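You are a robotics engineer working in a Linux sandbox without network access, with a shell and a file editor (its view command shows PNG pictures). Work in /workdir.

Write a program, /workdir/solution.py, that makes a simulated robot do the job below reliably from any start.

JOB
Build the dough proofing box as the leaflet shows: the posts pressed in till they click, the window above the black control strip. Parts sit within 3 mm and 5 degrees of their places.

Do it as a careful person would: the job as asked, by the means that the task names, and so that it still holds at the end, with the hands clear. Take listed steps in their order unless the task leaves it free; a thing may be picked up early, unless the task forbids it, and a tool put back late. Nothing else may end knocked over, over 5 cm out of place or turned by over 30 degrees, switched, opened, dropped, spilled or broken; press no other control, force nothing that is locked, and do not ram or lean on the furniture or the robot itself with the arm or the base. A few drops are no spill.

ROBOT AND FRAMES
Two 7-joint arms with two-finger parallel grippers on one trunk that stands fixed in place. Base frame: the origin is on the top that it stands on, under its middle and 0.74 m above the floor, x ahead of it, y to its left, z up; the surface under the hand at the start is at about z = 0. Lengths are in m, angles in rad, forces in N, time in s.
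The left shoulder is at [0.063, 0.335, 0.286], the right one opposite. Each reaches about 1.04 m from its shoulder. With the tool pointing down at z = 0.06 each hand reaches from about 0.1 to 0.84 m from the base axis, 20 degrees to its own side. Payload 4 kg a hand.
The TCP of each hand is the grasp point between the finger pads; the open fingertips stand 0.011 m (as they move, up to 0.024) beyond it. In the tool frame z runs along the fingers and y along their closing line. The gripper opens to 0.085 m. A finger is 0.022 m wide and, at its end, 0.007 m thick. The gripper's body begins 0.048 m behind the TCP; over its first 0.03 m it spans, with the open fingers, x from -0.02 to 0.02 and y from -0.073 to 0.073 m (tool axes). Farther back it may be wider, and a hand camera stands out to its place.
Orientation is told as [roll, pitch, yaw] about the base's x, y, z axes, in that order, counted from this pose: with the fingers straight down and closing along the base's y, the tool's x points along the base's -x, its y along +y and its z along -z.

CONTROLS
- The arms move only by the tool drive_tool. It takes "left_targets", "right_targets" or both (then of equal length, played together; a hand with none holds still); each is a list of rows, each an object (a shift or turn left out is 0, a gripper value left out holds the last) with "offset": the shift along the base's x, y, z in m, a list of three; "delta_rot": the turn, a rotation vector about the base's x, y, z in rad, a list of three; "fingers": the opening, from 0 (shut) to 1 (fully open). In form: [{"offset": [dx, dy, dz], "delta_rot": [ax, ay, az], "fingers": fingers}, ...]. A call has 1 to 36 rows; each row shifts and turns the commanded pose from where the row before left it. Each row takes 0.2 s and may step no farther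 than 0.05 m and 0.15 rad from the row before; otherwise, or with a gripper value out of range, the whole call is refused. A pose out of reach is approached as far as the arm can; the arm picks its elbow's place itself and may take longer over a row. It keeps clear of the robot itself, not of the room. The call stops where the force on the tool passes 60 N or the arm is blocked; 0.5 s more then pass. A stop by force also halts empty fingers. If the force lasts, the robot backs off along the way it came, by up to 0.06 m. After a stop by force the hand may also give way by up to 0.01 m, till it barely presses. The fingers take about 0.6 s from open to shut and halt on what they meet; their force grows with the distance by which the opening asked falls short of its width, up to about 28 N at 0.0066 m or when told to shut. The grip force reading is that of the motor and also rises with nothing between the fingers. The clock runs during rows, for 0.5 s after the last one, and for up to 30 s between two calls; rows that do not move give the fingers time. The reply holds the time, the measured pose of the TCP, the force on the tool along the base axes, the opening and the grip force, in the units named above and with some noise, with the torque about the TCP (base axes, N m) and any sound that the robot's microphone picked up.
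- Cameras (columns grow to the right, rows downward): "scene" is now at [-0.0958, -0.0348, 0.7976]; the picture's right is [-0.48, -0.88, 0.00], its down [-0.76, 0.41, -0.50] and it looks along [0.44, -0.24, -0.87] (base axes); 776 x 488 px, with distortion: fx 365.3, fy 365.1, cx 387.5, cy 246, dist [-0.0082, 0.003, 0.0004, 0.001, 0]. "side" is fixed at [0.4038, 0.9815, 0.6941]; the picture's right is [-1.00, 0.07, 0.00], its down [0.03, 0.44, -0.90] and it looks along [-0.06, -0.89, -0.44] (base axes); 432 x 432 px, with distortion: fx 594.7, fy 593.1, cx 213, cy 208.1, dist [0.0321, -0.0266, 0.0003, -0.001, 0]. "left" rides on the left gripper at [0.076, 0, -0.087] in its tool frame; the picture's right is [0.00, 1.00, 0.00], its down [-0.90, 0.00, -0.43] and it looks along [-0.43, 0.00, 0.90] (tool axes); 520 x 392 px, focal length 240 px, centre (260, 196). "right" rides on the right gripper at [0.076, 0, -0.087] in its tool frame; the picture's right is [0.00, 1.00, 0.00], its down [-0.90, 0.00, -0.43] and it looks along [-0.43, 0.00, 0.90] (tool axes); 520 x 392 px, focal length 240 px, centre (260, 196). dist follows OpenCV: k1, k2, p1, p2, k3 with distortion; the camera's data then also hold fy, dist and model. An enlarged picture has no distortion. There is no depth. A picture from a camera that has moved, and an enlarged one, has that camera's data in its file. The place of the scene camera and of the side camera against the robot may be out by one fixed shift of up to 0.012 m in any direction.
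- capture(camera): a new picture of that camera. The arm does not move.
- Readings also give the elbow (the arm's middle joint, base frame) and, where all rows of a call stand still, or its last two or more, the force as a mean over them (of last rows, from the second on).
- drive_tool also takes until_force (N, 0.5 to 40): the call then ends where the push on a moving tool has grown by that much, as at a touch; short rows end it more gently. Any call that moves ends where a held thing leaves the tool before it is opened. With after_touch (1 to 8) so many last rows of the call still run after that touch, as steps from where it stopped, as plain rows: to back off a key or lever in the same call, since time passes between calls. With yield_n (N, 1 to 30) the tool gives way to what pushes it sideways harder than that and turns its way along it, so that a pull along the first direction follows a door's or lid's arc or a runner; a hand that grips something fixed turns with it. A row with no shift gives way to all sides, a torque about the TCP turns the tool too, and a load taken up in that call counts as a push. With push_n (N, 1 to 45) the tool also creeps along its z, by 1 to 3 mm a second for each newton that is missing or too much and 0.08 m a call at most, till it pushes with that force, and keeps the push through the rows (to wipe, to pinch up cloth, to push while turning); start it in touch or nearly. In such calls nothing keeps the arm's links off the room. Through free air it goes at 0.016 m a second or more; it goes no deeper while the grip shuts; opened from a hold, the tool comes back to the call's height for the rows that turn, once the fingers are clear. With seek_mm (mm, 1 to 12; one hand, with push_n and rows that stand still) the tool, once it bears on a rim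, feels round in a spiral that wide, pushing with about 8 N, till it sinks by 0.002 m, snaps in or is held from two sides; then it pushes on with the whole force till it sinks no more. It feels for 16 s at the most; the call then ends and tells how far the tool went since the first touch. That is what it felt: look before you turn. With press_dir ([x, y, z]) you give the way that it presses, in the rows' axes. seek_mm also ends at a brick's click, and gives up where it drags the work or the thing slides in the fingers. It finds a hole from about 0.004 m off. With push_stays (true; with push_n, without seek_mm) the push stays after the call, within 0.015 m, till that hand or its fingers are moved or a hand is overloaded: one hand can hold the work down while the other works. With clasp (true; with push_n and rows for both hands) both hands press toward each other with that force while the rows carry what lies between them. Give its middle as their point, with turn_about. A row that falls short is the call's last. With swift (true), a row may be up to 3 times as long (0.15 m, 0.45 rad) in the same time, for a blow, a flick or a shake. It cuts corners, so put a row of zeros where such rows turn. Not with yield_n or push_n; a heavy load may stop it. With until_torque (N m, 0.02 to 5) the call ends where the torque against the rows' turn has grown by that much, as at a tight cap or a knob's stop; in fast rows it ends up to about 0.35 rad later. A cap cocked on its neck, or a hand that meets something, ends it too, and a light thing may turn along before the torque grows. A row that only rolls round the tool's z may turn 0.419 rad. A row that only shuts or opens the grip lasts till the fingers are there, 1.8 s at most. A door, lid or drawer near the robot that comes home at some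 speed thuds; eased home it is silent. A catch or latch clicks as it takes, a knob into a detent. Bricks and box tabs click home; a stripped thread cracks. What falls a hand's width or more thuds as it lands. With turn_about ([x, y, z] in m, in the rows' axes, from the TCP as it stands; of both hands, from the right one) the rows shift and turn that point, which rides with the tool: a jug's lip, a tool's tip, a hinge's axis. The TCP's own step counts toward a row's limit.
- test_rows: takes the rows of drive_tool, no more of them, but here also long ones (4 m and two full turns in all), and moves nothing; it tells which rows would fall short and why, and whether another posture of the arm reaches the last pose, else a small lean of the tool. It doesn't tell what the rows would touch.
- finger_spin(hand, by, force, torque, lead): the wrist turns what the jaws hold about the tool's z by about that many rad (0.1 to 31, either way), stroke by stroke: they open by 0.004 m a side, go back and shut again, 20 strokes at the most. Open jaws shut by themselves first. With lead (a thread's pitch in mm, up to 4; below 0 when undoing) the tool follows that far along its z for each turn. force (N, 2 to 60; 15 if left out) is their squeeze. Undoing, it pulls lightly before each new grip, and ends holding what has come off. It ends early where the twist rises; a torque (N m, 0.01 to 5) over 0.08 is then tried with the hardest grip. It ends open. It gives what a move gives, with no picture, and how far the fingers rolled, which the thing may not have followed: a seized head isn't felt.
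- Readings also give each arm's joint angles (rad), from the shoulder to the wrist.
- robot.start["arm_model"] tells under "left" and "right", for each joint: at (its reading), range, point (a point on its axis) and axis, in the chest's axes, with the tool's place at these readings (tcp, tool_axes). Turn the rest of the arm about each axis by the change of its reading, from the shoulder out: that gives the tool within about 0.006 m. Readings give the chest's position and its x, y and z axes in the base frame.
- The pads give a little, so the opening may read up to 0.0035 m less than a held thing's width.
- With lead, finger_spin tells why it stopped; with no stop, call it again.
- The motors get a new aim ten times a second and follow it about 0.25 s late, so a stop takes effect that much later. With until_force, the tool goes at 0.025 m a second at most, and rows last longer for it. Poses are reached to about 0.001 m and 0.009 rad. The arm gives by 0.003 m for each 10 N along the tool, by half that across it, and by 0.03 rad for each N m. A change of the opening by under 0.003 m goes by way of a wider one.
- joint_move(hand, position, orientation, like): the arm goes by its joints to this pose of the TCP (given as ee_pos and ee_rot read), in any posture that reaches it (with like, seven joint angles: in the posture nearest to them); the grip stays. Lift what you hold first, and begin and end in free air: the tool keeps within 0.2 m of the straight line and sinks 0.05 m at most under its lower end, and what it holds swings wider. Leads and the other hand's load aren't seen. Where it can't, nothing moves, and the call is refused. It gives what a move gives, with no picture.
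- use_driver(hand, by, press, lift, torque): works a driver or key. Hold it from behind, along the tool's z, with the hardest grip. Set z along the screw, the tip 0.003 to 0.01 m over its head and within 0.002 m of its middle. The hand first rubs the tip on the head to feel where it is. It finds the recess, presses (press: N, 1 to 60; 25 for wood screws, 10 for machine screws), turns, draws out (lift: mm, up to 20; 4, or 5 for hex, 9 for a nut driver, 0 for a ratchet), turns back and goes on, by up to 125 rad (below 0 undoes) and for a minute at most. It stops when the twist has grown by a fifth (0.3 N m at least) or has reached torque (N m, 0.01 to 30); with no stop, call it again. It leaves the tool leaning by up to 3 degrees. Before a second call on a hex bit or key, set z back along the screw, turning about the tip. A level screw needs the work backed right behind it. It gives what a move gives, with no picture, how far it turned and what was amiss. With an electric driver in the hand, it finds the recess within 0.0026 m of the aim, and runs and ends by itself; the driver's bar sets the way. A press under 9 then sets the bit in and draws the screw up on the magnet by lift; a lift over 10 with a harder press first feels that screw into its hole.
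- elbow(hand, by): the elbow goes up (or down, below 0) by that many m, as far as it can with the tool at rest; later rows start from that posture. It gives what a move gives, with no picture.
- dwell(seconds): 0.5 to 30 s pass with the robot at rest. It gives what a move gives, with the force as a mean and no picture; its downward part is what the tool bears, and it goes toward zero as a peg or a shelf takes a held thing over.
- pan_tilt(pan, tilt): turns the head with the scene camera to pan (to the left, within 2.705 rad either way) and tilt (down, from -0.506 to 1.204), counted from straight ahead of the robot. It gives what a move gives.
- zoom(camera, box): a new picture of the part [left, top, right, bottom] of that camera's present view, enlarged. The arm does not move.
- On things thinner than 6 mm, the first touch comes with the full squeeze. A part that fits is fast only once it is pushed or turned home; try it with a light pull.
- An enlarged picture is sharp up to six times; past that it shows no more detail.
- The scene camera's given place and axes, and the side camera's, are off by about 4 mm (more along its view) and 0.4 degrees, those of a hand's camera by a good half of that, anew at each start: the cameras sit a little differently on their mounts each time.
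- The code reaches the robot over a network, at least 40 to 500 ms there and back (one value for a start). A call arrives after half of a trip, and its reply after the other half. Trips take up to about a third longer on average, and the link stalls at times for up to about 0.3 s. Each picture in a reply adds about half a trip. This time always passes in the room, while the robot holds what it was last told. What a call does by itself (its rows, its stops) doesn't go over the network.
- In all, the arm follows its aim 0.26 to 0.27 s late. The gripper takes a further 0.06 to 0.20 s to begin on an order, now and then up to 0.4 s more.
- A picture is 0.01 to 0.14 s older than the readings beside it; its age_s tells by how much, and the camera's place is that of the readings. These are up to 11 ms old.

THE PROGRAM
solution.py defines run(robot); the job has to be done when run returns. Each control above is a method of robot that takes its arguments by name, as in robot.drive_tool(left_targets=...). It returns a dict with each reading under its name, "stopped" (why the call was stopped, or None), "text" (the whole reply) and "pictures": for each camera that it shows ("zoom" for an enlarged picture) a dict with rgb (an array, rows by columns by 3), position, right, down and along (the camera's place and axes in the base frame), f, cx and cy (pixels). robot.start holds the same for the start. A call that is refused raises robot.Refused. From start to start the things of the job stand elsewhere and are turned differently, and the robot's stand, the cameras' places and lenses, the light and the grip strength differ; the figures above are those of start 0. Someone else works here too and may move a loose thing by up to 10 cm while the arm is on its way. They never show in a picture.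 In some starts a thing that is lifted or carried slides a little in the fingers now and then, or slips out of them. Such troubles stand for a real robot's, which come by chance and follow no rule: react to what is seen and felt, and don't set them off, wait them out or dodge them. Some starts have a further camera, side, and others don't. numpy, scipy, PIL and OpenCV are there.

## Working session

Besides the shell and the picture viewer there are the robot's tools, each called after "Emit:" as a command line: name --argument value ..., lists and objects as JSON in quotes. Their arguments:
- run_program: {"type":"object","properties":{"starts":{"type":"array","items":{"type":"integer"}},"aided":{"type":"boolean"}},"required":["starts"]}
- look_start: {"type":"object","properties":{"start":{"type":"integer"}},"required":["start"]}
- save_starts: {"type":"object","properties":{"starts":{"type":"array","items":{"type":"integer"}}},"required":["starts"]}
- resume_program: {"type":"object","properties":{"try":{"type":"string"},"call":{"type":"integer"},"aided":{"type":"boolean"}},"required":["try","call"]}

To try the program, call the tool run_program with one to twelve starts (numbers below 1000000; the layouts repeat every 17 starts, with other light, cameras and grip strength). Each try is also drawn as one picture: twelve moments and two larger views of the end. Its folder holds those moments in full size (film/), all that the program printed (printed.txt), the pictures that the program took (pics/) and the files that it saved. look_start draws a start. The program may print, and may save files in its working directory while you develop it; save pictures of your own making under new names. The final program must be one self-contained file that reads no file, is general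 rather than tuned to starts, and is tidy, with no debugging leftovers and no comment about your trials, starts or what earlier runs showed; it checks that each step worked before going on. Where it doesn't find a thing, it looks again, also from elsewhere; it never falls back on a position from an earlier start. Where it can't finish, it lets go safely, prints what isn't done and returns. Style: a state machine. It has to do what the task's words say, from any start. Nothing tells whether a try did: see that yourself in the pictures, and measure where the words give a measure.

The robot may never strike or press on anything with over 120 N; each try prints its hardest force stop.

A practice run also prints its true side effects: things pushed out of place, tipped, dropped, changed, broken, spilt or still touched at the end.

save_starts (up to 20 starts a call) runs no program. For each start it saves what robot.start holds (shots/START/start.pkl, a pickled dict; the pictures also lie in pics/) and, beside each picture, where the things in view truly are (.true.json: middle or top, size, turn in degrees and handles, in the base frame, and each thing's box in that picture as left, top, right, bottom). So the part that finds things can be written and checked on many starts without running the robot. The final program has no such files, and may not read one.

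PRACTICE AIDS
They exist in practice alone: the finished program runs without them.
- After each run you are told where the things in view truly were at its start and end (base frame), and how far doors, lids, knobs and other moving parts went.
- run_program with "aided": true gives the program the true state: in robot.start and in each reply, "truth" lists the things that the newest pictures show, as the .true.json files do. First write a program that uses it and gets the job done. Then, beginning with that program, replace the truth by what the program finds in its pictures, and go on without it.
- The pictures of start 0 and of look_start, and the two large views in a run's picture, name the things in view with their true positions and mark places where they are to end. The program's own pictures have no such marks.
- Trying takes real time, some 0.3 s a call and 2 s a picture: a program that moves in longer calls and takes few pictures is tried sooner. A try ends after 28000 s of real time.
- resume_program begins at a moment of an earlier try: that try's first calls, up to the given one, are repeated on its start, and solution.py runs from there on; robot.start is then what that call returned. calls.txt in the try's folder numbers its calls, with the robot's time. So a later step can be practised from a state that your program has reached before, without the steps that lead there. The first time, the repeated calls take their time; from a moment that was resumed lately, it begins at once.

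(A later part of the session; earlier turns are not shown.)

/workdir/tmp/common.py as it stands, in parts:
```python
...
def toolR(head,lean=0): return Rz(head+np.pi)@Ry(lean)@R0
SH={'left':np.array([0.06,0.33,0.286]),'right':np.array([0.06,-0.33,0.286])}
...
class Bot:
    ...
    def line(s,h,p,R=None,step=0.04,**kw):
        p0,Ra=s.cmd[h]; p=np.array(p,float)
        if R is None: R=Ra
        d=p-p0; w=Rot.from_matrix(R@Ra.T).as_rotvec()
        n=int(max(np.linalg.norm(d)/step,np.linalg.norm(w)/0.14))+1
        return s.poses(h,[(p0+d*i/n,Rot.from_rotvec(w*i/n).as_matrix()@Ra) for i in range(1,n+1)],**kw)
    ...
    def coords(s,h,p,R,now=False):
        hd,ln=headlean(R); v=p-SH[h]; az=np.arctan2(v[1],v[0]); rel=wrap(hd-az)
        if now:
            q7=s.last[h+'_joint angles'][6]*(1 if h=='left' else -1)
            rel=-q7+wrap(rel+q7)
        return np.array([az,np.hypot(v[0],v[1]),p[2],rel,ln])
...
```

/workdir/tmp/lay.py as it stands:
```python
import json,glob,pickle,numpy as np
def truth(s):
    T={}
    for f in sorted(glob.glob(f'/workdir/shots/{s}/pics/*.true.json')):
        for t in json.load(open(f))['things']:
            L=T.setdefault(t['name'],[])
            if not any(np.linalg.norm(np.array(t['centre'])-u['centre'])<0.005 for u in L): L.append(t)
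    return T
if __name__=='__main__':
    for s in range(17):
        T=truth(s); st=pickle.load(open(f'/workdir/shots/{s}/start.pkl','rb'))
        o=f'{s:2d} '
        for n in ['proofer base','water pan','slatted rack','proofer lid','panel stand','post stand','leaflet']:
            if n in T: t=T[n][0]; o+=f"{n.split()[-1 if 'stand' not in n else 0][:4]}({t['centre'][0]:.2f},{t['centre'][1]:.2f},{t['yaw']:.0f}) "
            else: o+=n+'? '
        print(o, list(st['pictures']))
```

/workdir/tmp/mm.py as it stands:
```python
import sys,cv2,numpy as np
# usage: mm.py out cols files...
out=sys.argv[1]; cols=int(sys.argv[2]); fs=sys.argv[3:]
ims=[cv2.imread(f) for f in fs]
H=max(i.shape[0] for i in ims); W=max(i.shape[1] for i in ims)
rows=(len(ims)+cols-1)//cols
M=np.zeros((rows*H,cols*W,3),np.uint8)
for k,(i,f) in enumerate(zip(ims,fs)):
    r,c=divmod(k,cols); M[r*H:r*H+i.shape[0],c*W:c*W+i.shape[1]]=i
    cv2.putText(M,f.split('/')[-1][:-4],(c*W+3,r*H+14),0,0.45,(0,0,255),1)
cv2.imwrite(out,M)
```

View /workdir/tmp/m0.png

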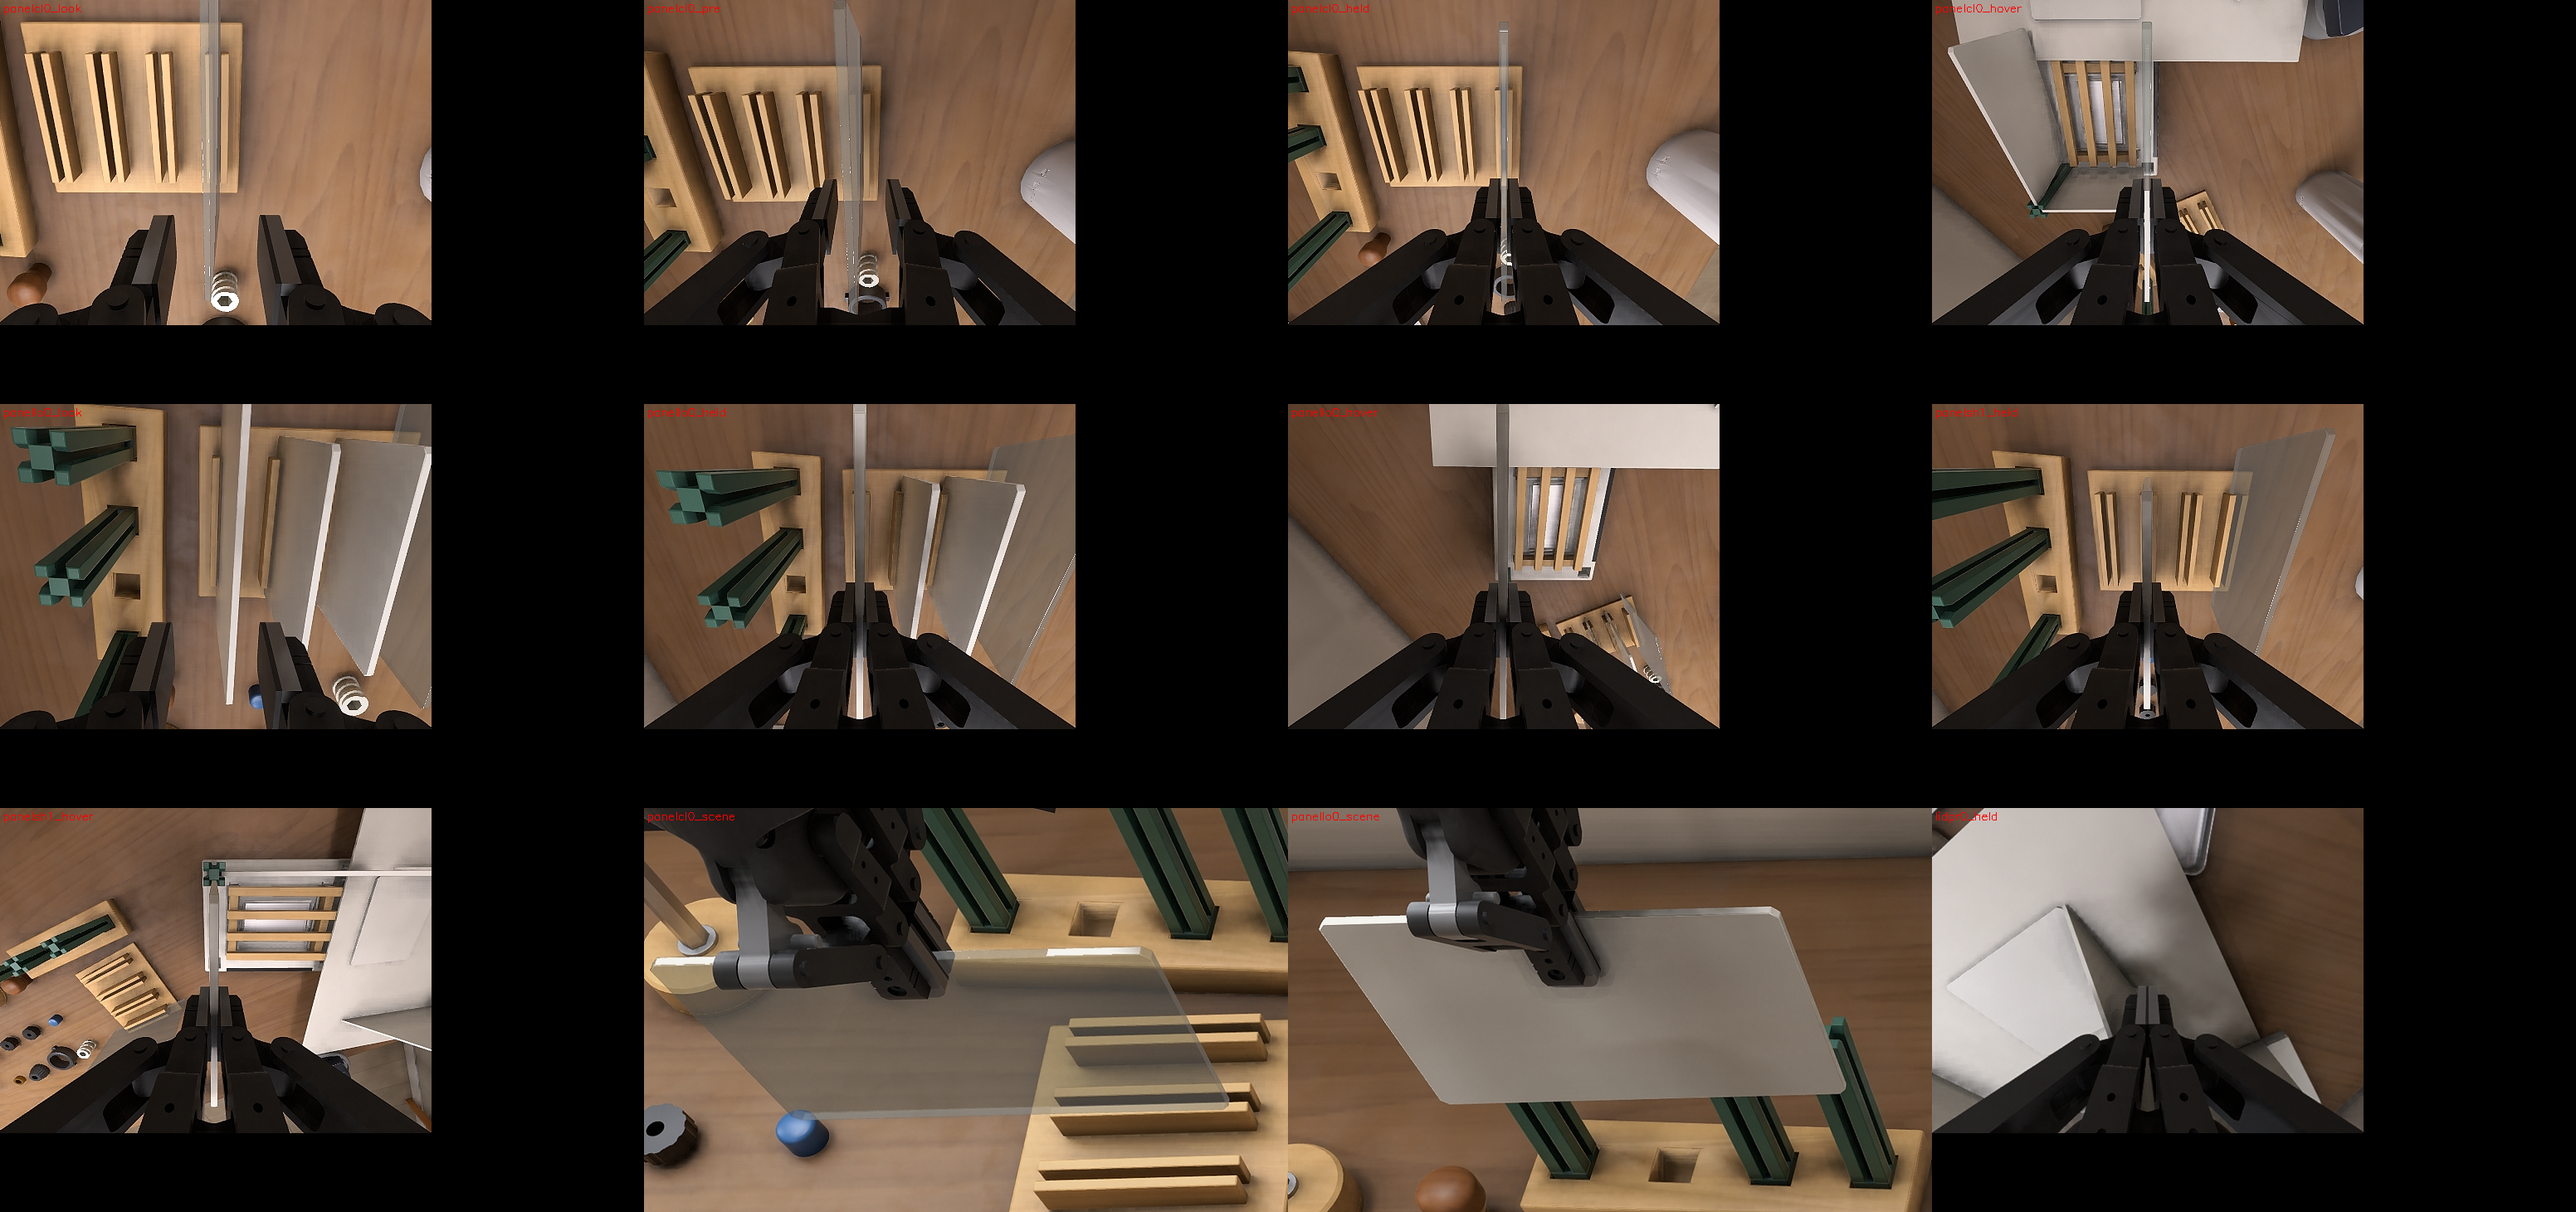

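```bash
cd /workdir; head -c 600 runs/006_start5/calls.txt; echo; cat > tmp/dls.py <<'E'
import sys,re,pickle; sys.path.insert(0,'tmp')
from common import *
s=pickle.load(open('shots/5/start.pkl','rb'))
def fk(h,q):
    m=s['arm_model'][h]; R=np.eye(3); t=np.zeros(3); P=[];A=[]
    for i in range(7):
        a=np.array(m['axis'][i]); a/=np.linalg.norm(a); p=np.array(m['point'][i]); P.append(R@p+t); A.append(R@a)
        Q=Rot.from_rotvec(a*(q[i]-m['at'][i])).as_matrix(); t=t+R@(p-Q@p); R=R@Q
    return R@m['tcp']+t+s['chest position'], R@np.array(m['tool_axes']).T, np.array(P)+s['chest position'],np.array(A)
def step(h,q,p,R,W):
    for it in range(3):
        p0,R0_,P,A=fk(h,q); J=np.r_[np.cross(A,p0-P).T,A.T]; e=np.r_[p-p0,Rot.from_matrix(R@R0_.T).as_rotvec()]
        q=q+W*(J.T@np.linalg.solve((J*W)@J.T+1e-5*np.eye(6),e))
    return q
for run_ in ['006_start5']:
  L={'left':[], 'right':[]}
  for l in open(f'runs/{run_}/printed.txt'):
    m=re.match(r'([lr]) \[(.*?)\].* q \[(.*?)\]',l)
    if m: L['left' if m[1]=='l' else 'right'].append(np.array(m[3].split(),float))
  for h in L:
    b=Bot.__new__(Bot); Q=[np.array(s[h+'_joint angles'])]+L[h]
    for qa,qb in zip(Q,Q[1:]):
        if abs(qa-qb).max()<0.5: continue
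        b.last={h+'_joint angles':qa}
        pa,Ra=fk(h,qa)[:2]; pb,Rb=fk(h,qb)[:2]
        a=b.coords(h,pa,Ra,True); c1=b.coords(h,pb,Rb); q=qa.copy()
        for u in np.linspace(0,1,30):
            c=a+(c1-a)*u; q=step(h,q,np.array([SH[h][0]+c[1]*np.cos(c[0]),SH[h][1]+c[1]*np.sin(c[0]),c[2]]),toolR(c[0]+c[3],c[4]),np.ones(7))
        print(h[0],'dq3 true %.2f pred %.2f'%(qb[2]-qa[2],q[2]-qa[2]),'elbow err',np.round(np.linalg.norm(fk(h,q)[2][3]-fk(h,qb)[2][3]),3))
E
python3 tmp/dls.py
```

```text
1 4.0 s drive_tool
2 7.4 s drive_tool
3 10.2 s drive_tool
4 12.9 s drive_tool
5 13.0 s zoom
6 17.3 s drive_tool
7 17.4 s zoom
8 21.4 s drive_tool
9 25.8 s drive_tool
10 25.9 s zoom
11 30.9 s drive_tool
12 31.0 s zoom
13 34.4 s drive_tool
14 35.6 s drive_tool
15 35.7 s zoom
16 36.7 s drive_tool
17 37.5 s drive_tool
18 39.5 s drive_tool
19 39.6 s zoom
20 41.4 s drive_tool
21 42.8 s drive_tool
22 42.9 s zoom
23 44.2 s drive_tool
24 44.3 s zoom
25 47.7 s drive_tool
26 50.3 s drive_tool
27 53.1 s drive_tool
28 53.9 s drive_tool
29 54.7 s drive_tool
30 54.8 s zoom
31 56.4 s drive_tool
32 58.0 s driv
l dq3 true -0.57 pred -0.54 elbow err 0.004
l dq3 true -0.24 pred -0.28 elbow err 0.006
l dq3 true -0.58 pred -0.58 elbow err 0.0
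l dq3 true 0.66 pred 0.70 elbow err 0.001
l dq3 true 0.05 pred 0.07 elbow err 0.002
l dq3 true -0.59 pred -0.57 elbow err 0.002
l dq3 true 0.53 pred 0.54 elbow err 0.004
l dq3 true -0.53 pred -0.52 elbow err 0.001
l dq3 true -0.17 pred -0.16 elbow err 0.001
l dq3 true 0.90 pred 0.01 elbow err 0.092
l dq3 true -1.44 pred -0.09 elbow err 0.141
l dq3 true 0.15 pred 0.13 elbow err 0.001
l dq3 true -0.04 pred 0.01 elbow err 0.003
l dq3 true -0.10 pred -0.09 elbow err 0.001
l dq3 true 0.17 pred 0.14 elbow err 0.005
l dq3 true 0.00 pred 0.00 elbow err 0.003
l dq3 true 0.27 pred -0.01 elbow err 0.036
l dq3 true 0.03 pred 0.02 elbow err 0.001
l dq3 true -0.02 pred -0.02 elbow err 0.002
l dq3 true -0.02 pred -0.02 elbow err 0.0
l dq3 true 0.16 pred 0.15 elbow err 0.003
l dq3 true 0.03 pred 0.03 elbow err 0.0
l dq3 true -0.38 pred -0.38 elbow err 0.001
l dq3 true 0.75 pred 0.74 elbow err 0.001
r dq3 true 0.35 pred 0.36 elbow err 0.002
r dq3 true -0.58 pred -0.60 elbow err 0.006
r dq3 true 0.54 pred 0.56 elbow err 0.002
r dq3 true 0.45 pred 0.45 elbow err 0.002
r dq3 true -0.49 pred -0.50 elbow err 0.001
r dq3 true -0.24 pred -0.23 elbow err 0.003
r dq3 true 0.23 pred 0.25 elbow err 0.003
r dq3 true -0.19 pred -0.21 elbow err 0.003
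r dq3 true 0.46 pred 0.47 elbow err 0.001
r dq3 true 0.01 pred 0.02 elbow err 0.0
r dq3 true -0.36 pred -0.35 elbow err 0.001
```

```bash
mkdir -p /workdir/src; cd /workdir; cat > src/1_geometry.py <<'E'
"""Builds the dough proofing box in the leaflet's order.

Pan, rack, four posts, back panel, two side panels, window, lid. A state machine
(class Builder) takes each part through find, grip, carry, align, seat, release
and check. Poses are 4x4 matrices. A part's frame has its origin under its middle
and x along its long side; a hand's frame has x toward its camera and z up its wrist.
"""
import itertools
from collections import namedtuple
from dataclasses import dataclass

import cv2
import numpy as np
from scipy.optimize import least_squares
from scipy.spatial.transform import Rotation

# ---------------------------------------------------------------- geometry


def wrap(angle, period=2 * np.pi):
    return (angle + period / 2) % period - period / 2


def unit(vectors):
    return vectors / np.maximum(np.linalg.norm(vectors, axis=-1, keepdims=True), 1e-12)


def frame(x=0.0, y=0.0, z=0.0, yaw=0.0, pitch=0.0):
    """The pose, or array of poses, with this place, heading and nose-down pitch."""
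    x, y, z, yaw, pitch = np.broadcast_arrays(x, y, z, yaw, pitch)
    cy, sy, cp, sp = np.cos(yaw), np.sin(yaw), np.cos(pitch), np.sin(pitch)
    zero = np.zeros(x.shape)
    rows = [[cy * cp, -sy, cy * sp, x], [sy * cp, cy, sy * sp, y], [-sp, zero, cp, z], [zero, zero, zero, zero + 1]]
    return np.moveaxis(np.array(rows, float), (0, 1), (-2, -1))


def station(pose):
    """The inverse of frame: x, y, z, yaw and pitch of a pose whose y axis is level."""
    return np.array([*pose[:3, 3], np.arctan2(-pose[0, 1], pose[1, 1]), np.arctan2(-pose[2, 0], pose[2, 2])])


def rigid(shift, turn=(0, 0, 0)):
    """The pose with this shift and rotation vector."""
    pose = np.eye(4)
    pose[:3, :3] = cv2.Rodrigues(np.array(turn, float))[0]
    pose[:3, 3] = shift
    return pose


def inverse(pose):
    return np.linalg.inv(pose)


def apply(pose, points):
    return np.asarray(points) @ pose[:3, :3].T + pose[:3, 3]


def raised(pose, height):
    return frame(z=height) @ pose


def gap(pose, other):
    """The distance between two poses and the angle between them."""
    turn = Rotation.from_matrix(pose[:3, :3] @ other[:3, :3].T).magnitude()
    return np.linalg.norm(pose[:3, 3] - other[:3, 3]), turn


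def grid(*axes):
    """Every combination of the values given for each column."""
    columns = np.meshgrid(*[np.atleast_1d(axis) for axis in axes], indexing="ij")
    return np.stack(columns, -1).reshape(-1, len(axes)).astype(float)


def spread(half, count):
    return np.linspace(-half, half, count)


def both(value):
    return [-value, value]


Box = namedtuple("Box", "pose half")


def block(pose, size, pad=0.0):
    """The box of this size that stands on the pose's origin."""
    return Box(pose @ frame(z=size[2] / 2), np.array(size) / 2 + pad)


def shell(box, spacing):
    """Points over the faces of a box."""
    points = grid(*[spread(half, 2 + int(2 * half / spacing)) for half in box.half])
    return apply(box.pose, points[(np.abs(points) > box.half - 1e-9).any(1)])


def distance(box, points):
    """How far the points are outside a box; negative inside it."""
    excess = np.abs(apply(inverse(box.pose), points)) - box.half
    return np.linalg.norm(np.maximum(excess, 0), axis=-1) + np.minimum(excess.max(-1), 0)

E
cat > src/2_vision.py <<'E'

# ---------------------------------------------------------------- pictures

# Colour weights. On log colours they give contrasts that shade and exposure leave alone.
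COOL = (-1, 0, 1)
GREEN = (-1, 1, 0)
YELLOW = (0, 1, -1)
LIGHT = (0, 1, 0)
BLUE = (0, 0, 1)

# One feature of a thing: its inner points exceed its outer points by `contrast` in `tint`.
Cue = namedtuple("Cue", "tint contrast inner outer")
# Points on a thing's edges, with the direction along each edge, its outward side, the radius
# of its rounding and the tint in which the inside exceeds the outside (zero: any change).
Edges = namedtuple("Edges", "point along outward radius tint")


class View:
    """A picture, its camera, and a mask of the places in it that are hidden."""

    def __init__(self, shot, mount):
        self.rgb = np.asarray(shot["rgb"], np.float32)
        self.focal = float(shot["f"])
        self.centre = np.array([shot["cx"], shot["cy"]], float)
        if shot.get("dist") is not None:
            ideal = np.array([[self.focal, 0, shot["cx"]], [0, self.focal, shot["cy"]], [0, 0, 1]])
            lens = ideal.copy()
            lens[1, 1] = shot["fy"]
            self.rgb = cv2.undistort(self.rgb, lens, np.array(shot["dist"], float), None, ideal)
        axes = np.array([shot["right"], shot["down"], shot["along"]], float).T
        self.nominal = rigid(shot["position"], Rotation.from_matrix(axes).as_rotvec())
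        self.hidden = np.zeros(self.rgb.shape[:2], np.uint8)
        self.remount(mount)

    def remount(self, mount):
        """Corrects the camera's pose by a shift and a turn in its own axes."""
        pose = self.nominal @ rigid(mount[:3], mount[3:])
        self.eye, self.to_camera = pose[:3, 3], inverse(pose)

    def project(self, points):
        local = apply(self.to_camera, points)
        return local[..., :2] / np.maximum(local[..., 2:], 1e-3) * self.focal + self.centre

    def scale(self, points):
        """Pixels per metre at the points."""
        return self.focal / np.maximum(apply(self.to_camera, points)[..., 2], 1e-3)

    def hide(self, boxes):
        for box in boxes:
            points = shell(box, 0.02)
            points = points[apply(self.to_camera, points)[:, 2] > 0.005]
            if len(points) > 2:
                pixels = np.clip(self.project(points), -30000, 30000).astype(np.int32)
                cv2.fillConvexPoly(self.hidden, cv2.convexHull(pixels), 1)
        return self

    def without(self, boxes):
        """A copy in which the boxes are hidden too."""
        other = View.__new__(View)
        other.__dict__.update(self.__dict__, hidden=self.hidden.copy())
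        return other.hide(boxes)

    def layer(self, tint, blur):
        """The log-colour picture in one tint, not a number where hidden."""
        image = np.log(self.rgb + 8) @ np.array(tint, np.float32)
        image = cv2.GaussianBlur(image, (0, 0), max(blur, 0.5))
        image[self.hidden > 0] = np.nan
        return image


def sample(image, pixels):
    """The image at the pixels, not a number outside it."""
    flat = (pixels.reshape(-1, 2) - 0.5).astype(np.float32)
    padded = np.concatenate([flat, np.zeros((-len(flat) % 1024, 2), np.float32)]).reshape(-1, 1024, 2)
    values = cv2.remap(image, np.clip(padded, -9, 9999), None, cv2.INTER_LINEAR, borderValue=(np.nan,) * 3)
    return values.reshape(-1, *image.shape[2:])[:len(flat)].reshape(pixels.shape[:-1] + image.shape[2:])


def match(view, cues, layers, places, unseen, stride=1):
    """How well the cues fit, from below 0 to 1, at each place (x, y, z, yaw)."""
    turn, shift = view.to_camera[:3, :3].astype(np.float32), view.to_camera[:3, 3].astype(np.float32)
    places = places.astype(np.float32)
    origin = (places[:, :3] @ turn.T + shift)[:, None]
    cos, sin = np.cos(places[:, 3:]), np.sin(places[:, 3:])
    axes = np.stack([cos * turn[:, 0] + sin * turn[:, 1], cos * turn[:, 1] - sin * turn[:, 0],
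                     np.broadcast_to(turn[:, 2], (len(places), 3))], 1)

    def look_up(image, points):
        local = origin + points[::stride].astype(np.float32) @ axes
        return sample(image, local[..., :2] * (view.focal / np.maximum(local[..., 2:], 1e-3)) + view.centre.astype(np.float32))

    scores = []
    for cue in cues:
        image = layers[cue.tint]
        step = (look_up(image, cue.inner) - look_up(image, cue.outer)) / cue.contrast
        scores.append(np.where(np.isnan(step), unseen, np.clip(step, -0.5, 1)).mean(1))
    return (np.mean(scores, 0) + np.min(scores, 0)) / 2


def search(view, model, places, step, turn, unseen=0.3, rounds=2):
    """The best pose and its score, among the places (x, y, z, yaw) and close around the best of them.

    model(margin) gives the cues with their points that far from the thing's edges.
    step and turn tell how far the places lie apart.
    """
    scale = np.median(view.scale(places[::1 + len(places) // 500, :3]))
    for remaining in range(rounds, -1, -1):
        cues = model(max(step, 1.5 / scale))
        layers = {tint: view.layer(tint, 0.35 * step * scale) for tint in {cue.tint for cue in cues}}
        if len(places) > 5000:
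            rough = np.concatenate([match(view, cues, layers, part, unseen, stride=5)
                                    for part in np.array_split(places, 1 + len(places) // 20000)])
            places = places[np.argsort(-rough)[:4000]]
        scores = match(view, cues, layers, places, unseen)
        if not remaining:
            break
        step, turn = step / 2, turn / 2
        nearby = grid(spread(2 * step, 5), spread(2 * step, 5), 0, spread(2 * turn, 5))
        places = (places[np.argsort(-scores)[:16], None] + nearby).reshape(-1, 4)
    return frame(*places[np.argmax(scores)]), float(scores.max())


def outline(half_x, half_y, z, margin, count=7):
    """Pairs of points just inside and just outside a level rectangle."""
    def ring(offset):
        return np.concatenate([grid(spread(0.8 * half_x, count), both(half_y + offset), z),
                               grid(both(half_x + offset), spread(0.75 * half_y, count - 2), z)])
    return ring(-margin), ring(margin)


def edge(start, end, outward, tint=(0, 0, 0), radius=0.0, spacing=0.005):
    start, end = np.array(start, float), np.array(end, float)
    count = max(2, int(np.linalg.norm(end - start) / spacing))
    points = start + np.outer((np.arange(count) + 0.5) / count, end - start)
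    return Edges(points, *[np.tile(np.array(value, float), (count, 1))
                           for value in (unit(end - start), outward, [radius], tint)])


def silhouette(low, high, eye, tint, trim=0.002, radius=0.0, spacing=0.005, keep=lambda outward: True):
    """The edges that outline the box from low to high, as the eye sees it."""
    bounds = np.array([low, high], float)
    facing = np.array([eye < bounds[0], eye > bounds[1]])
    edges = []
    for axis, first, second in itertools.product(range(3), (0, 1), (0, 1)):
        across = [(axis + 1) % 3, (axis + 2) % 3]
        outward = np.zeros(3)
        outward[across] = 2 * first - 1, 2 * second - 1
        if facing[first, across[0]] != facing[second, across[1]] and keep(outward):
            ends = bounds + np.outer([trim, -trim], np.eye(3)[axis])
            ends[:, across] = bounds[[first, second], across] - radius * outward[across]
            if ends[1, axis] > ends[0, axis]:
                edges.append(edge(*ends, outward, tint, radius, spacing))
    return edges


def trace(view, model, pose, reach):
    """Finds a thing's edges within reach of where its pose puts them.

    Gives the edge points in the thing's frame, the pixels found for them, the edges' normals
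    in the picture, and how many points were in view.
    """
    eye = apply(inverse(pose), view.eye)
    edges = Edges(*map(np.concatenate, zip(*model(eye))))
    side = unit(np.cross(edges.along, edges.point - eye))
    side *= np.sign((side * edges.outward).sum(1, keepdims=True))
    local = edges.point + edges.radius * side
    points = apply(pose, local)
    pixels = view.project(points)
    along = unit(view.project(apply(pose, local + 1e-4 * edges.along)) - pixels)
    normal = along[:, ::-1] * [1, -1]
    normal *= np.sign((normal * (view.project(apply(pose, local + 1e-4 * side)) - pixels)).sum(1, keepdims=True))

    span = np.clip(reach * view.scale(points), 2, 40)[:, None]
    offsets = np.arange(-np.ceil(span.max()) - 2, np.ceil(span.max()) + 2.1, 0.5)
    probes = (pixels[:, None, None] + offsets[:, None] * normal[:, None, None]
              + spread(2.5, 5)[:, None, None] * along[:, None, None])
    profile = sample(np.where(view.hidden[..., None] > 0, np.float32(np.nan), view.rgb), probes).mean(1)
    change, offsets = profile[:, :-4] - profile[:, 4:], offsets[2:-2]
    level = (profile[:, :-4] + profile[:, 4:]).mean(-1) / 2 + 40
    strength = np.where(edges.tint.any(1, keepdims=True), (change * edges.tint[:, None]).sum(-1),
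                        np.linalg.norm(change, axis=-1) / 1.7)
    visible = ~np.isnan(strength[:, np.abs(offsets) <= 2]).any(1)
    strength, level = np.nan_to_num(strength), np.nan_to_num(level, nan=1)
    peaks = (strength >= np.roll(strength, 1, 1)) & (strength >= np.roll(strength, -1, 1)) & (np.abs(offsets) <= span)
    merit = np.where(peaks, np.minimum(strength / level, 0.4), 0) * (1 - 0.6 * (offsets / span) ** 2)
    best = merit.argmax(1)
    rows = np.arange(len(best))
    weight = np.maximum(strength - 0.5 * strength[rows, best, None], 0) * (np.abs(offsets - offsets[best, None]) <= 2)
    found = pixels + normal * ((weight @ offsets) / np.maximum(weight.sum(1), 1e-6))[:, None]
    good = visible & (merit[rows, best] > 0.035)
    return local[good], found[good], normal[good], int(visible.sum())


Fit = namedtuple("Fit", "pose values support count")


def fit(views, model, pose_of, prior, reaches):
    """Adjusts the values that pose_of(values, view) turns into a pose till the model's edges lie on the pictures'.

    prior tells how far each value is expected to be from zero. support is the share
    of the edge points in view that were met; count is their number.
    """
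    prior = np.array(prior, float)
    values = np.zeros(len(prior))
    for reach in reaches:
        traces = [trace(view, model, pose_of(values, view), reach) for view in views]

        def misses(trial):
            errors = []
            for view, (local, found, normal, _) in zip(views, traces):
                points = apply(pose_of(trial, view), local)
                errors.append(((view.project(points) - found) * normal).sum(1) / view.scale(points))
            return np.concatenate(errors)

        def cost(trial):
            error = misses(trial) / (reach / 4)
            return np.concatenate([np.sign(error) * np.sqrt(np.log1p(error ** 2)), 0.5 * trial / prior])

        values = least_squares(cost, values, x_scale=prior, max_nfev=20).x
    count = int((np.abs(misses(values)) < reaches[-1] / 2).sum())
    return Fit(pose_of(values, views[0]), values, count / max(1, sum(t[3] for t in traces)), count)

E
python3 - <<'E'
import sys; sys.path.insert(0,'/workdir/tmp')
from lay import truth
for s in (0,1,9): 
    T=truth(s); print([ (t['centre'],t['yaw']) for n in ('clear window panel','short side panel','long back panel','panel stand') for t in T.get(n,[])])
E
```

```text
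[([0.209, 0.02, 0.065], -108.0), ([0.249, 0.007, 0.065], -108.0), ([0.289, -0.007, 0.065], -108.0), ([0.329, -0.02, 0.065], -108.0), ([0.269, 0.0, 0.015], -108.0)]
[([0.205, 0.246, 0.065], -90.0), ([0.247, 0.246, 0.065], -90.0), ([0.289, 0.246, 0.065], -90.0), ([0.331, 0.245, 0.065], -90.0), ([0.268, 0.246, 0.015], -90.0)]
[([0.245, 0.082, 0.065], -89.0), ([0.287, 0.082, 0.065], -89.0), ([0.329, 0.083, 0.065], -89.0), ([0.371, 0.083, 0.065], -89.0), ([0.308, 0.082, 0.015], -89.0)]
```

Emit:
save_starts --starts '[17,18,19,20,21,22,23,24,25,26,27,28,29,30,31,32,33]'

```text
shots/17: start.pkl, pics/000_scene.true.json, pics/000_right.true.json, pics/000_left.true.json, pics/000_side.true.json
shots/18: start.pkl, pics/000_scene.true.json, pics/000_right.true.json, pics/000_left.true.json, pics/000_side.true.json
shots/19: start.pkl, pics/000_scene.true.json, pics/000_right.true.json, pics/000_left.true.json, pics/000_side.true.json
shots/20: start.pkl, pics/000_scene.true.json, pics/000_right.true.json, pics/000_left.true.json, pics/000_side.true.json
shots/21: start.pkl, pics/000_scene.true.json, pics/000_right.true.json, pics/000_left.true.json, pics/000_side.true.json
shots/22: start.pkl, pics/000_scene.true.json, pics/000_right.true.json, pics/000_left.true.json, pics/000_side.true.json
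shots/23: start.pkl, pics/000_scene.true.json, pics/000_right.true.json, pics/000_left.true.json, pics/000_side.true.json
shots/24: start.pkl, pics/000_scene.true.json, pics/000_right.true.json, pics/000_left.true.json, pics/000_side.true.json
shots/25: start.pkl, pics/000_scene.true.json, pics/000_right.true.json, pics/000_left.true.json, pics/000_side.true.json
shots/26: start.pkl, pics/000_scene.true.json, pics/000_right.true.json, pics/000_left.true.json, pics/000_side.true.json
shots/27: start.pkl, pics/000_scene.true.json, pics/000_right.true.json, pics/000_left.true.json, pics/000_side.true.json
shots/28: start.pkl, pics/000_scene.true.json, pics/000_right.true.json, pics/000_left.true.json, pics/000_side.true.json
shots/29: start.pkl, pics/000_scene.true.json, pics/000_right.true.json, pics/000_left.true.json, pics/000_side.true.json
shots/30: start.pkl, pics/000_scene.true.json, pics/000_right.true.json, pics/000_left.true.json, pics/000_side.true.json
shots/31: start.pkl, pics/000_scene.true.json, pics/000_right.true.json, pics/000_left.true.json, pics/000_side.true.json
shots/32: start.pkl, pics/000_scene.true.json, pics/000_right.true.json, pics/000_left.true.json, pics/000_side.true.json
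shots/33: start.pkl, pics/000_scene.true.json, pics/000_right.true.json, pics/000_left.true.json, pics/000_side.true.json
```

```bash
cd /workdir; ls -la src shots | head -60; python3 -c "
exec(open('src/1_geometry.py').read()+open('src/2_vision.py').read()); print('ok')"; tail -5 src/2_vision.py
```

```text
shots:
total 144
drwxr-xr-x 36 agent agent 4096 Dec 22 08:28 .
drwxr-xr-x  8 agent agent 4096 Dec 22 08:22 ..
drwxr-xr-x  3 agent agent 4096 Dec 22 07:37 0
drwxr-xr-x  3 agent agent 4096 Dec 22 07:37 1
drwxr-xr-x  3 agent agent 4096 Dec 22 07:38 10
drwxr-xr-x  3 agent agent 4096 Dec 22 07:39 11
drwxr-xr-x  3 agent agent 4096 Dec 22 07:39 12
drwxr-xr-x  3 agent agent 4096 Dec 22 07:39 13
drwxr-xr-x  3 agent agent 4096 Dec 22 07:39 14
drwxr-xr-x  3 agent agent 4096 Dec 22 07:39 15
drwxr-xr-x  3 agent agent 4096 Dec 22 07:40 16
drwxr-xr-x  3 agent agent 4096 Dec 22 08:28 17
drwxr-xr-x  3 agent agent 4096 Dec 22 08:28 18
drwxr-xr-x  3 agent agent 4096 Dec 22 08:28 19
drwxr-xr-x  3 agent agent 4096 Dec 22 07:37 2
drwxr-xr-x  3 agent agent 4096 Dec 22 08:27 20
drwxr-xr-x  3 agent agent 4096 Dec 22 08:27 21
drwxr-xr-x  3 agent agent 4096 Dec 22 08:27 22
drwxr-xr-x  3 agent agent 4096 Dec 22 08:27 23
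drwxr-xr-x  3 agent agent 4096 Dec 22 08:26 24
drwxr-xr-x  3 agent agent 4096 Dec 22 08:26 25
drwxr-xr-x  3 agent agent 4096 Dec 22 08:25 26
drwxr-xr-x  3 agent agent 4096 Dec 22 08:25 27
drwxr-xr-x  3 agent agent 4096 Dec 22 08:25 28
drwxr-xr-x  3 agent agent 4096 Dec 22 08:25 29
drwxr-xr-x  3 agent agent 4096 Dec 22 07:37 3
drwxr-xr-x  3 agent agent 4096 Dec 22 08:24 30
drwxr-xr-x  3 agent agent 4096 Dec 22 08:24 31
drwxr-xr-x  3 agent agent 4096 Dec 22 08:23 32
drwxr-xr-x  3 agent agent 4096 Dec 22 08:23 33
drwxr-xr-x  3 agent agent 4096 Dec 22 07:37 4
drwxr-xr-x  3 agent agent 4096 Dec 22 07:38 5
drwxr-xr-x  3 agent agent 4096 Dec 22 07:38 6
drwxr-xr-x  3 agent agent 4096 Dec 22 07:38 7
drwxr-xr-x  3 agent agent 4096 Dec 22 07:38 8
drwxr-xr-x  3 agent agent 4096 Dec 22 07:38 9

src:
total 24
drwxr-xr-x 2 agent agent  4096 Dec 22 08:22 .
drwxr-xr-x 8 agent agent  4096 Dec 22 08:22 ..
-rw-r--r-- 1 agent agent  3270 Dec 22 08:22 1_geometry.py
-rw-r--r-- 1 agent agent 11064 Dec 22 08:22 2_vision.py
ok

        values = least_squares(cost, values, x_scale=prior, max_nfev=20).x
    count = int((np.abs(misses(values)) < reaches[-1] / 2).sum())
    return Fit(pose_of(values, views[0]), values, count / max(1, sum(t[3] for t in traces)), count)
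```

```bash
cd /workdir; python3 - <<'E'
s=open('src/2_vision.py').read()
s=s.replace('''# One feature of a thing: its inner points exceed its outer points by `contrast` in `tint`.
''','''# One feature of a thing: its inner points exceed its outer points by `contrast` in `tint`.
# Where several points are stacked in one's place, the lowest value among them counts.
''')
s=s.replace('''        local = origin + points[::stride].astype(np.float32) @ axes
        return sample(image, local[..., :2] * (view.focal / np.maximum(local[..., 2:], 1e-3)) + view.centre.astype(np.float32))
''','''        points = points[::stride].astype(np.float32)
        local = origin + points.reshape(-1, 3) @ axes
        pixels = local[..., :2] * (view.focal / np.maximum(local[..., 2:], 1e-3)) + view.centre.astype(np.float32)
        return sample(image, pixels).reshape(len(places), len(points), -1).min(-1)
''')
s=s.replace('''def outline(half_x, half_y, z, margin, count=7):
    """Pairs of points just inside and just outside a level rectangle."""
    def ring(offset):
        return np.concatenate([grid(spread(0.8 * half_x, count), both(half_y + offset), z),
                               grid(both(half_x + offset), spread(0.75 * half_y, count - 2), z)])
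    return ring(-margin), ring(margin)
''','''def stacked(points, shifts):
    return points[:, None] + np.array(shifts, float)


def outline(half_x, half_y, heights, margin, count=7):
    """Pairs of points just inside and just outside a block that spans these heights."""
    def ring(offset):
        return stacked(np.concatenate([grid(spread(0.8 * half_x, count), both(half_y + offset), 0),
                                       grid(both(half_x + offset), spread(0.75 * half_y, count - 2), 0)]),
                       grid(0, 0, heights))
    return ring(-margin), ring(margin)
''')
open('src/2_vision.py','w').write(s)
E
cat > src/3_things.py <<'E'

# ---------------------------------------------------------------- the things, and how they look

BASE_SIZE = (0.2242, 0.1742, 0.039)
BASE_TOP = 0.034
SOCKET_X, SOCKET_Y, SOCKET_HALF, SOCKET_FLOOR = 0.095, 0.070, 0.0103, 0.014
STRIP_HALF, STRIP_Y = 0.0745, -0.0795
POST_SIZE = (0.02, 0.02, 0.135)
POST_TOP = SOCKET_FLOOR + POST_SIZE[2]
PANEL_HEIGHT, PANEL_THICKNESS, LONG_PANEL, SHORT_PANEL = 0.1145, 0.004, 0.179, 0.129
PAN_SIZE = (0.095, 0.056, 0.016)
RACK_SIZE = (0.152, 0.106, 0.030)
SLATS, SLAT_HALF, SLAT_FOOT = (-0.047, -0.0157, 0.0157, 0.047), 0.006, 0.021
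LID_SIZE = (0.223, 0.173, 0.038)
LID_TOP = 0.0108
POST_STAND_SIZE = (0.21, 0.06, 0.026)
PANEL_STAND_SIZE = (0.14, 0.164, 0.03)
SLOT_FLOOR = 0.008
POST_SLOTS = (-0.0825, -0.0275, 0.0275, 0.0825)
PANEL_SLOTS = (-0.063, -0.021, 0.021, 0.063)
LEAFLET_WIDTH, LEAFLET_LENGTH, LEAFLET_SLOPE = 0.42, 0.3, 1.085
TABLE_DEPTH = 0.8
WARM = (1, 0, -1)


def table_cues(margin):
    """The table's right, back and front edges, counted from its back right corner."""
    right = grid(np.linspace(-0.76, -0.04, 20), 0, 0)
    back = grid(0, np.linspace(0.04, 1.3, 25), 0)
    front = back - [TABLE_DEPTH, 0, 0]
    return [Cue(WARM, 0.2, points + np.multiply(inward, margin), points - np.multiply(inward, margin))
            for points, inward in ((right, (0, 1, 0)), (back, (-1, 0, 0)), (front, (1, 0, 0)))]


def leaflet_board(pose):
    """The frame of a leaflet's sloping board: x across it, y up it."""
    return pose @ rigid((0, 0, 0), (LEAFLET_SLOPE, 0, 0))


def leaflet_cues(margin):
    board = leaflet_board(np.eye(4))

    def foot(offset):
        return apply(board, grid(spread(0.19, 12), -offset, 0))

    def sides(offset, low, high):
        return apply(board, grid(both(LEAFLET_WIDTH / 2 + offset), np.linspace(low, high, 6), 0))

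    def head(offset):
        return apply(board, grid(spread(0.19, 8), LEAFLET_LENGTH + offset, 0))

    return [Cue(COOL, 0.35, foot(-margin), foot(margin)),
            Cue(BLUE, 0.4, sides(-margin, 0.015, 0.13), sides(margin, 0.015, 0.13)),
            Cue(BLUE, 0.15, np.concatenate([sides(-margin, 0.15, 0.28), head(-margin)]),
                np.concatenate([sides(margin, 0.15, 0.28), head(margin)]))]


def base_cues(margin):
    sockets = grid(both(SOCKET_X), both(SOCKET_Y), BASE_TOP)
    beside = np.concatenate([sockets * [1, 0.6, 1], sockets * [0.65, 1, 1]])
    return [Cue(COOL, 0.35, *outline(BASE_SIZE[0] / 2, BASE_SIZE[1] / 2, (0, BASE_TOP), margin)),
            Cue(LIGHT, 0.35, beside, np.tile(sockets, (2, 1)))]


def strip_cues(margin):
    strip = grid(spread(0.06, 9), (STRIP_Y - BASE_SIZE[1] / 2) / 2, BASE_TOP)
    return [Cue(LIGHT, 1.0, strip * [1, -1, 1], strip)]


def lid_cues(margin):
    around = grid(both(0.035), both(0.035), LID_TOP)
    knob = grid(both(0.005), both(0.005), LID_SIZE[2] - 0.004)
    return [Cue(COOL, 0.35, *outline(LID_SIZE[0] / 2, LID_SIZE[1] / 2, LID_TOP, margin)),
            Cue(GREEN, 0.25, knob, around)]


def pan_cues(margin):
    inner, outer = outline(PAN_SIZE[0] / 2, PAN_SIZE[1] / 2, (0.004, PAN_SIZE[2]), margin)
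    return [Cue(COOL, 0.35, inner[side], outer[side]) for side in (slice(0, 14, 2), slice(1, 14, 2), slice(14, 24))]


def rack_cues(margin):
    along, top = spread(0.05, 5), RACK_SIZE[2]
    slats = grid(along, SLATS, top)
    ends = grid(both(1), SLATS, 1)
    half = RACK_SIZE[0] / 2
    return [Cue(LIGHT, 0.35, slats, slats + [0, 0.0157, 0]), Cue(LIGHT, 0.35, slats, slats - [0, 0.0157, 0]),
            Cue(LIGHT, 0.35, ends * [half - margin, 1, top], stacked(ends * [half + margin, 1, top], grid(0, 0, (0, -top)))),
            Cue(YELLOW, 0.06, slats, slats * [1, 0, 0] + np.sign(slats) * [0, 0.09, 0])]


def post_stand_cues(slots):
    """The stand with posts in these slots."""
    def model(margin):
        posts = grid(slots, 0, np.linspace(0.04, 0.135, 6))
        half = np.array(POST_STAND_SIZE) / 2
        return [Cue(GREEN, 0.35, posts, stacked(posts, [(0.0275, 0, 0), (-0.0275, 0, 0), (0, 0.03, 0), (0, -0.03, 0)])),
                Cue(LIGHT, 0.25, *outline(half[0], half[1], POST_STAND_SIZE[2], margin))]
    return model


def panel_stand_cues(panels):
    """The stand with white panels, given as (slot, length), in it."""
    def model(margin):
        top = SLOT_FLOOR + PANEL_HEIGHT
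        cues = [Cue(LIGHT, 0.15, *outline(PANEL_STAND_SIZE[0] / 2, PANEL_STAND_SIZE[1] / 2, SLOT_FLOOR, margin))]
        for slot, length in panels:
            rim = grid(spread(length / 2 - margin, 8), slot, top)
            face = grid(both(length / 2 - margin), slot, np.linspace(0.07, top - 0.005, 3))
            cues.append(Cue(BLUE, 0.15, np.concatenate([rim, rim, face]),
                            np.concatenate([rim + [0, 0.013, 0], rim - [0, 0.013, 0],
                                            face + np.sign(face) * [2 * margin, 0, 0]])))
        return cues
    return model

E
cat > src/4_arm.py <<'E'

# ---------------------------------------------------------------- the robot's shape

TOOL_TO_HAND = np.diag([1.0, -1.0, -1.0])
FULL_OPENING = 0.085
CAMERA = np.array([0.0757, 0, 0.087])
MAST = [Box(frame(0.02, 0, 0.05), np.array([0.07, 0.045, 0.06])),
        Box(frame(-0.06, 0, 0.45, 0, -0.15), np.array([0.05, 0.035, 0.4]))]


def rod(start, end, radius):
    """The box around the line from start to end."""
    z = unit(end - start)
    x = unit(np.cross(z, np.eye(3)[np.argmin(np.abs(z))]))
    pose = np.eye(4)
    pose[:3] = np.column_stack([x, np.cross(z, x), z, (start + end) / 2])
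    return Box(pose, np.array([radius, radius, np.linalg.norm(end - start) / 2 + radius]))


def hand_boxes(pose, opening):
    """The gripper's fingers, links and palm, and its camera last."""
    boxes = []
    for side in both(1):
        pad = side * (opening / 2 + 0.005)
        boxes.append(Box(pose @ frame(0, pad, 0.002), np.array([0.012, 0.006, 0.026])))
        boxes.append(Box(pose @ frame(0, pad + side * 0.008, 0.03), np.array([0.021, 0.012, 0.022])))
        boxes.append(Box(pose @ frame(0, side * (opening / 4 + 0.036), 0.055), np.array([0.021, 0.022, 0.028])))
    boxes.append(Box(pose @ frame(0, 0, 0.1), np.array([0.033, 0.045, 0.042])))
    boxes.append(Box(pose @ frame(0.07, 0, 0.12), np.array([0.04, 0.045, 0.05])))
    return boxes


class Chain:
    """An arm's kinematics, for many sets of joint angles at once."""

    def __init__(self, model, chest):
        self.rest = np.array(model["at"])
        self.range = np.array(model["range"])
        self.axes = unit(np.array(model["axis"]) @ chest[:3, :3].T)
        self.points = apply(chest, model["point"])
        self.hand = np.eye(4)
        self.hand[:3, :3] = Rotation.from_matrix(np.array(model["tool_axes"]).T).as_matrix() @ TOOL_TO_HAND
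        self.hand[:3, 3] = model["tcp"]
        self.hand = chest @ self.hand
        self.cross = np.cross(np.eye(3), self.axes[:, None])

    def forward(self, angles):
        """The hand's poses, and a point and the axis of each joint."""
        pose = np.tile(np.eye(4), (len(angles), 1, 1))
        points, axes = [], []
        for change, point, axis, cross in zip((angles - self.rest).T[:, :, None, None], self.points, self.axes, self.cross):
            points.append(pose[:, :3, :3] @ point + pose[:, :3, 3])
            axes.append(pose[:, :3, :3] @ axis)
            joint = np.tile(np.eye(4), (len(angles), 1, 1))
            joint[:, :3, :3] += np.sin(change) * cross + (1 - np.cos(change)) * (cross @ cross)
            joint[:, :3, 3] = point - joint[:, :3, :3] @ point
            pose = pose @ joint
        return pose @ self.hand, np.stack(points, 1), np.stack(axes, 1)

    def boxes(self, angles):
        """The column, upper arm, forearm and wrist."""
        hand, points, _ = (value[0] for value in self.forward(np.array([angles])))
        ends = [points[0] * [1, 1, 0], points[1], points[3], points[5], apply(hand, [0, 0, 0.17])]
        return [rod(start, end, 0.05) for start, end in zip(ends, ends[1:])]

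E
cat > tmp/tsurvey.py <<'E'
import sys,pickle,time,glob; sys.path.insert(0,'/workdir/tmp')
exec(''.join(open(f).read() for f in sorted(glob.glob('/workdir/src/[1-4]_*.py'))))
from lay import truth
def tpose(T):
    o={}
    def f(t,dy=0): return frame(t['centre'][0],t['centre'][1],0,np.radians(t['yaw']))@frame(y=dy)
    for k,n in dict(base='proofer base',lid='proofer lid',pan='water pan',rack='slatted rack').items():
        if n in T: o[k]=f(T[n][0])
    if 'leaflet' in T: o['leaflet']=f(T['leaflet'][0],-0.0965)
    if 'long back panel' in T: o['panels']=f(T['long back panel'][0],-0.063)
    if len(T.get('corner post',[]))==4: o['posts']=frame(*np.mean([t['centre'][:2] for t in T['corner post']],0),0,np.radians(T['corner post'][0]['yaw']))
    return o
def robot_boxes(st):
    chest=rigid(st['chest position']); B=list(MAST)
    for h in('left','right'):
        c=Chain(st['arm_model'][h],chest); q=st[h+'_joint angles']; B+=c.boxes(q)+hand_boxes(c.forward(np.array([q]))[0][0],0.085)
    return B
def draw(img,v,pose,size,col):
    b=block(pose,size); P=v.project(apply(b.pose,grid(both(1),both(1),both(1))*b.half))
    for i in range(8):
        for k in(1,2,4):
            if not i&k: cv2.line(img,tuple(P[i].astype(int)),tuple(P[i|k].astype(int)),col,1)
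if __name__=='__main__':
  for s in eval(sys.argv[1]):
    st=pickle.load(open(f'/workdir/shots/{s}/start.pkl','rb')); tp=tpose(truth(s))
    v=View(st['pictures']['scene'],np.zeros(6)).hide(robot_boxes(st)); o=f'{s:2d}'; t0=time.time()
    img=v.rgb[:,:,::-1].astype('u1').copy(); img[v.hidden>0]//=2
    tab,sc=search(v,table_cues,grid(np.arange(0.55,0.9,0.02),np.arange(-1.4,-0.35,0.02),0,spread(0.24,13)),0.02,0.04,rounds=1)
    o+=' table %.2f (%.2f %.2f %.0f)'%(sc,*tab[:2,3],np.degrees(station(tab)[3])); draw(img,v,tab@frame(-0.4,1),(0.8,2,0),(255,0,255))
    def places(step,yaws): 
        p=grid(np.arange(-0.78,-0.02,step),np.arange(0.03,1.5,step),0,yaws); p[:,:3]=apply(tab,p[:,:3]); return p
    half=lambda d: np.arange(0,np.pi,d)
    for k,m,step,yaws,size in [('leaflet',leaflet_cues,0.012,-np.pi/2+spread(0.4,9),(0.42,0.01,0.01)),('base',base_cues,0.009,half(0.1),BASE_SIZE),('lid',lid_cues,0.01,half(0.12),LID_SIZE),
        ('posts',post_stand_cues(POST_SLOTS),0.009,half(0.12),POST_STAND_SIZE),('panels',panel_stand_cues([(-.021,.129),(.021,.129),(.063,.179)]),0.008,-np.pi+half(0.1),(0.179,0.164,0.122)),
        ('rack',rack_cues,0.007,half(0.1),RACK_SIZE),('pan',pan_cues,0.007,half(0.2),PAN_SIZE)]:
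        if len(sys.argv)>2 and k not in sys.argv[2]: continue
        t1=time.time()
        p,sc=search(v,m,places(step,yaws),step,yaws[1]-yaws[0]); draw(img,v,p,size,(0,255,0))
        e='?' if k not in tp else '%3.0f %3.0f'%(1e3*gap(p,tp[k])[0],np.degrees(wrap(station(p)[3]-station(tp[k])[3],np.pi)))
        o+=f' |{k} {sc:.2f} {e}'
        if sc>0.55 and k in('base','lid'): v.hide([block(p,size)])
    print(o,'%.1fs'%(time.time()-t0),flush=True); cv2.imwrite(f'/workdir/tmp/s{s}.png',img)
E
python3 tmp/tsurvey.py "range(6)"; python3 tmp/mm.py tmp/m0.png 3 tmp/s[0-5].png
```

```text
 0 table 0.43 (0.74 -0.86 0) |leaflet 0.60   8   1 |base 0.91   8  -0 |lid 0.36 462  77 |posts 0.56 584  78 |panels 0.44   6  -0 |rack 0.43   8   0 |pan 0.39 655  21 4.8s
 1 table 0.30 (0.53 -1.42 -16) |leaflet 0.30 1421 -30 |base 0.30 1263  44 |lid 0.30 1001 -17 |posts 0.30 1580  65 |panels 0.30 1515  81 |rack 0.30 1141 -53 |pan 0.30 838  85 4.6s
 2 table 0.30 (0.53 -1.42 -16) |leaflet 0.30 ? |base 0.30 1497 -10 |lid 0.30 1195 -53 |posts 0.30 1750  79 |panels 0.30 1707  72 |rack 0.30 1241 -18 |pan 0.30 1012 -14 4.5s
 3 table 0.30 (0.53 -1.42 -16) |leaflet 0.30 1390 -30 |base 0.30 1327 -17 |lid 0.30 1063 -43 |posts 0.30 1655  82 |panels 0.30 1574  64 |rack 0.30 1152   0 |pan 0.30 887  85 4.5s
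 4 table 0.45 (0.69 -0.98 0) |leaflet 0.88   4  -0 |base 0.67   5  -1 |lid 0.70   9  -0 |posts 0.61   2  -4 |panels 0.64   3  -2 |rack 0.47 588  76 |pan 0.46 917 -76 4.5s
 5 table 0.30 (0.53 -1.42 -16) |leaflet 0.30 1413 -32 |base 0.30 1310 -71 |lid 0.30 1039 -26 |posts 0.30 1656  84 |panels 0.30 1580  81 |rack 0.30 1201 -34 |pan 0.30 896  61 4.5s
```

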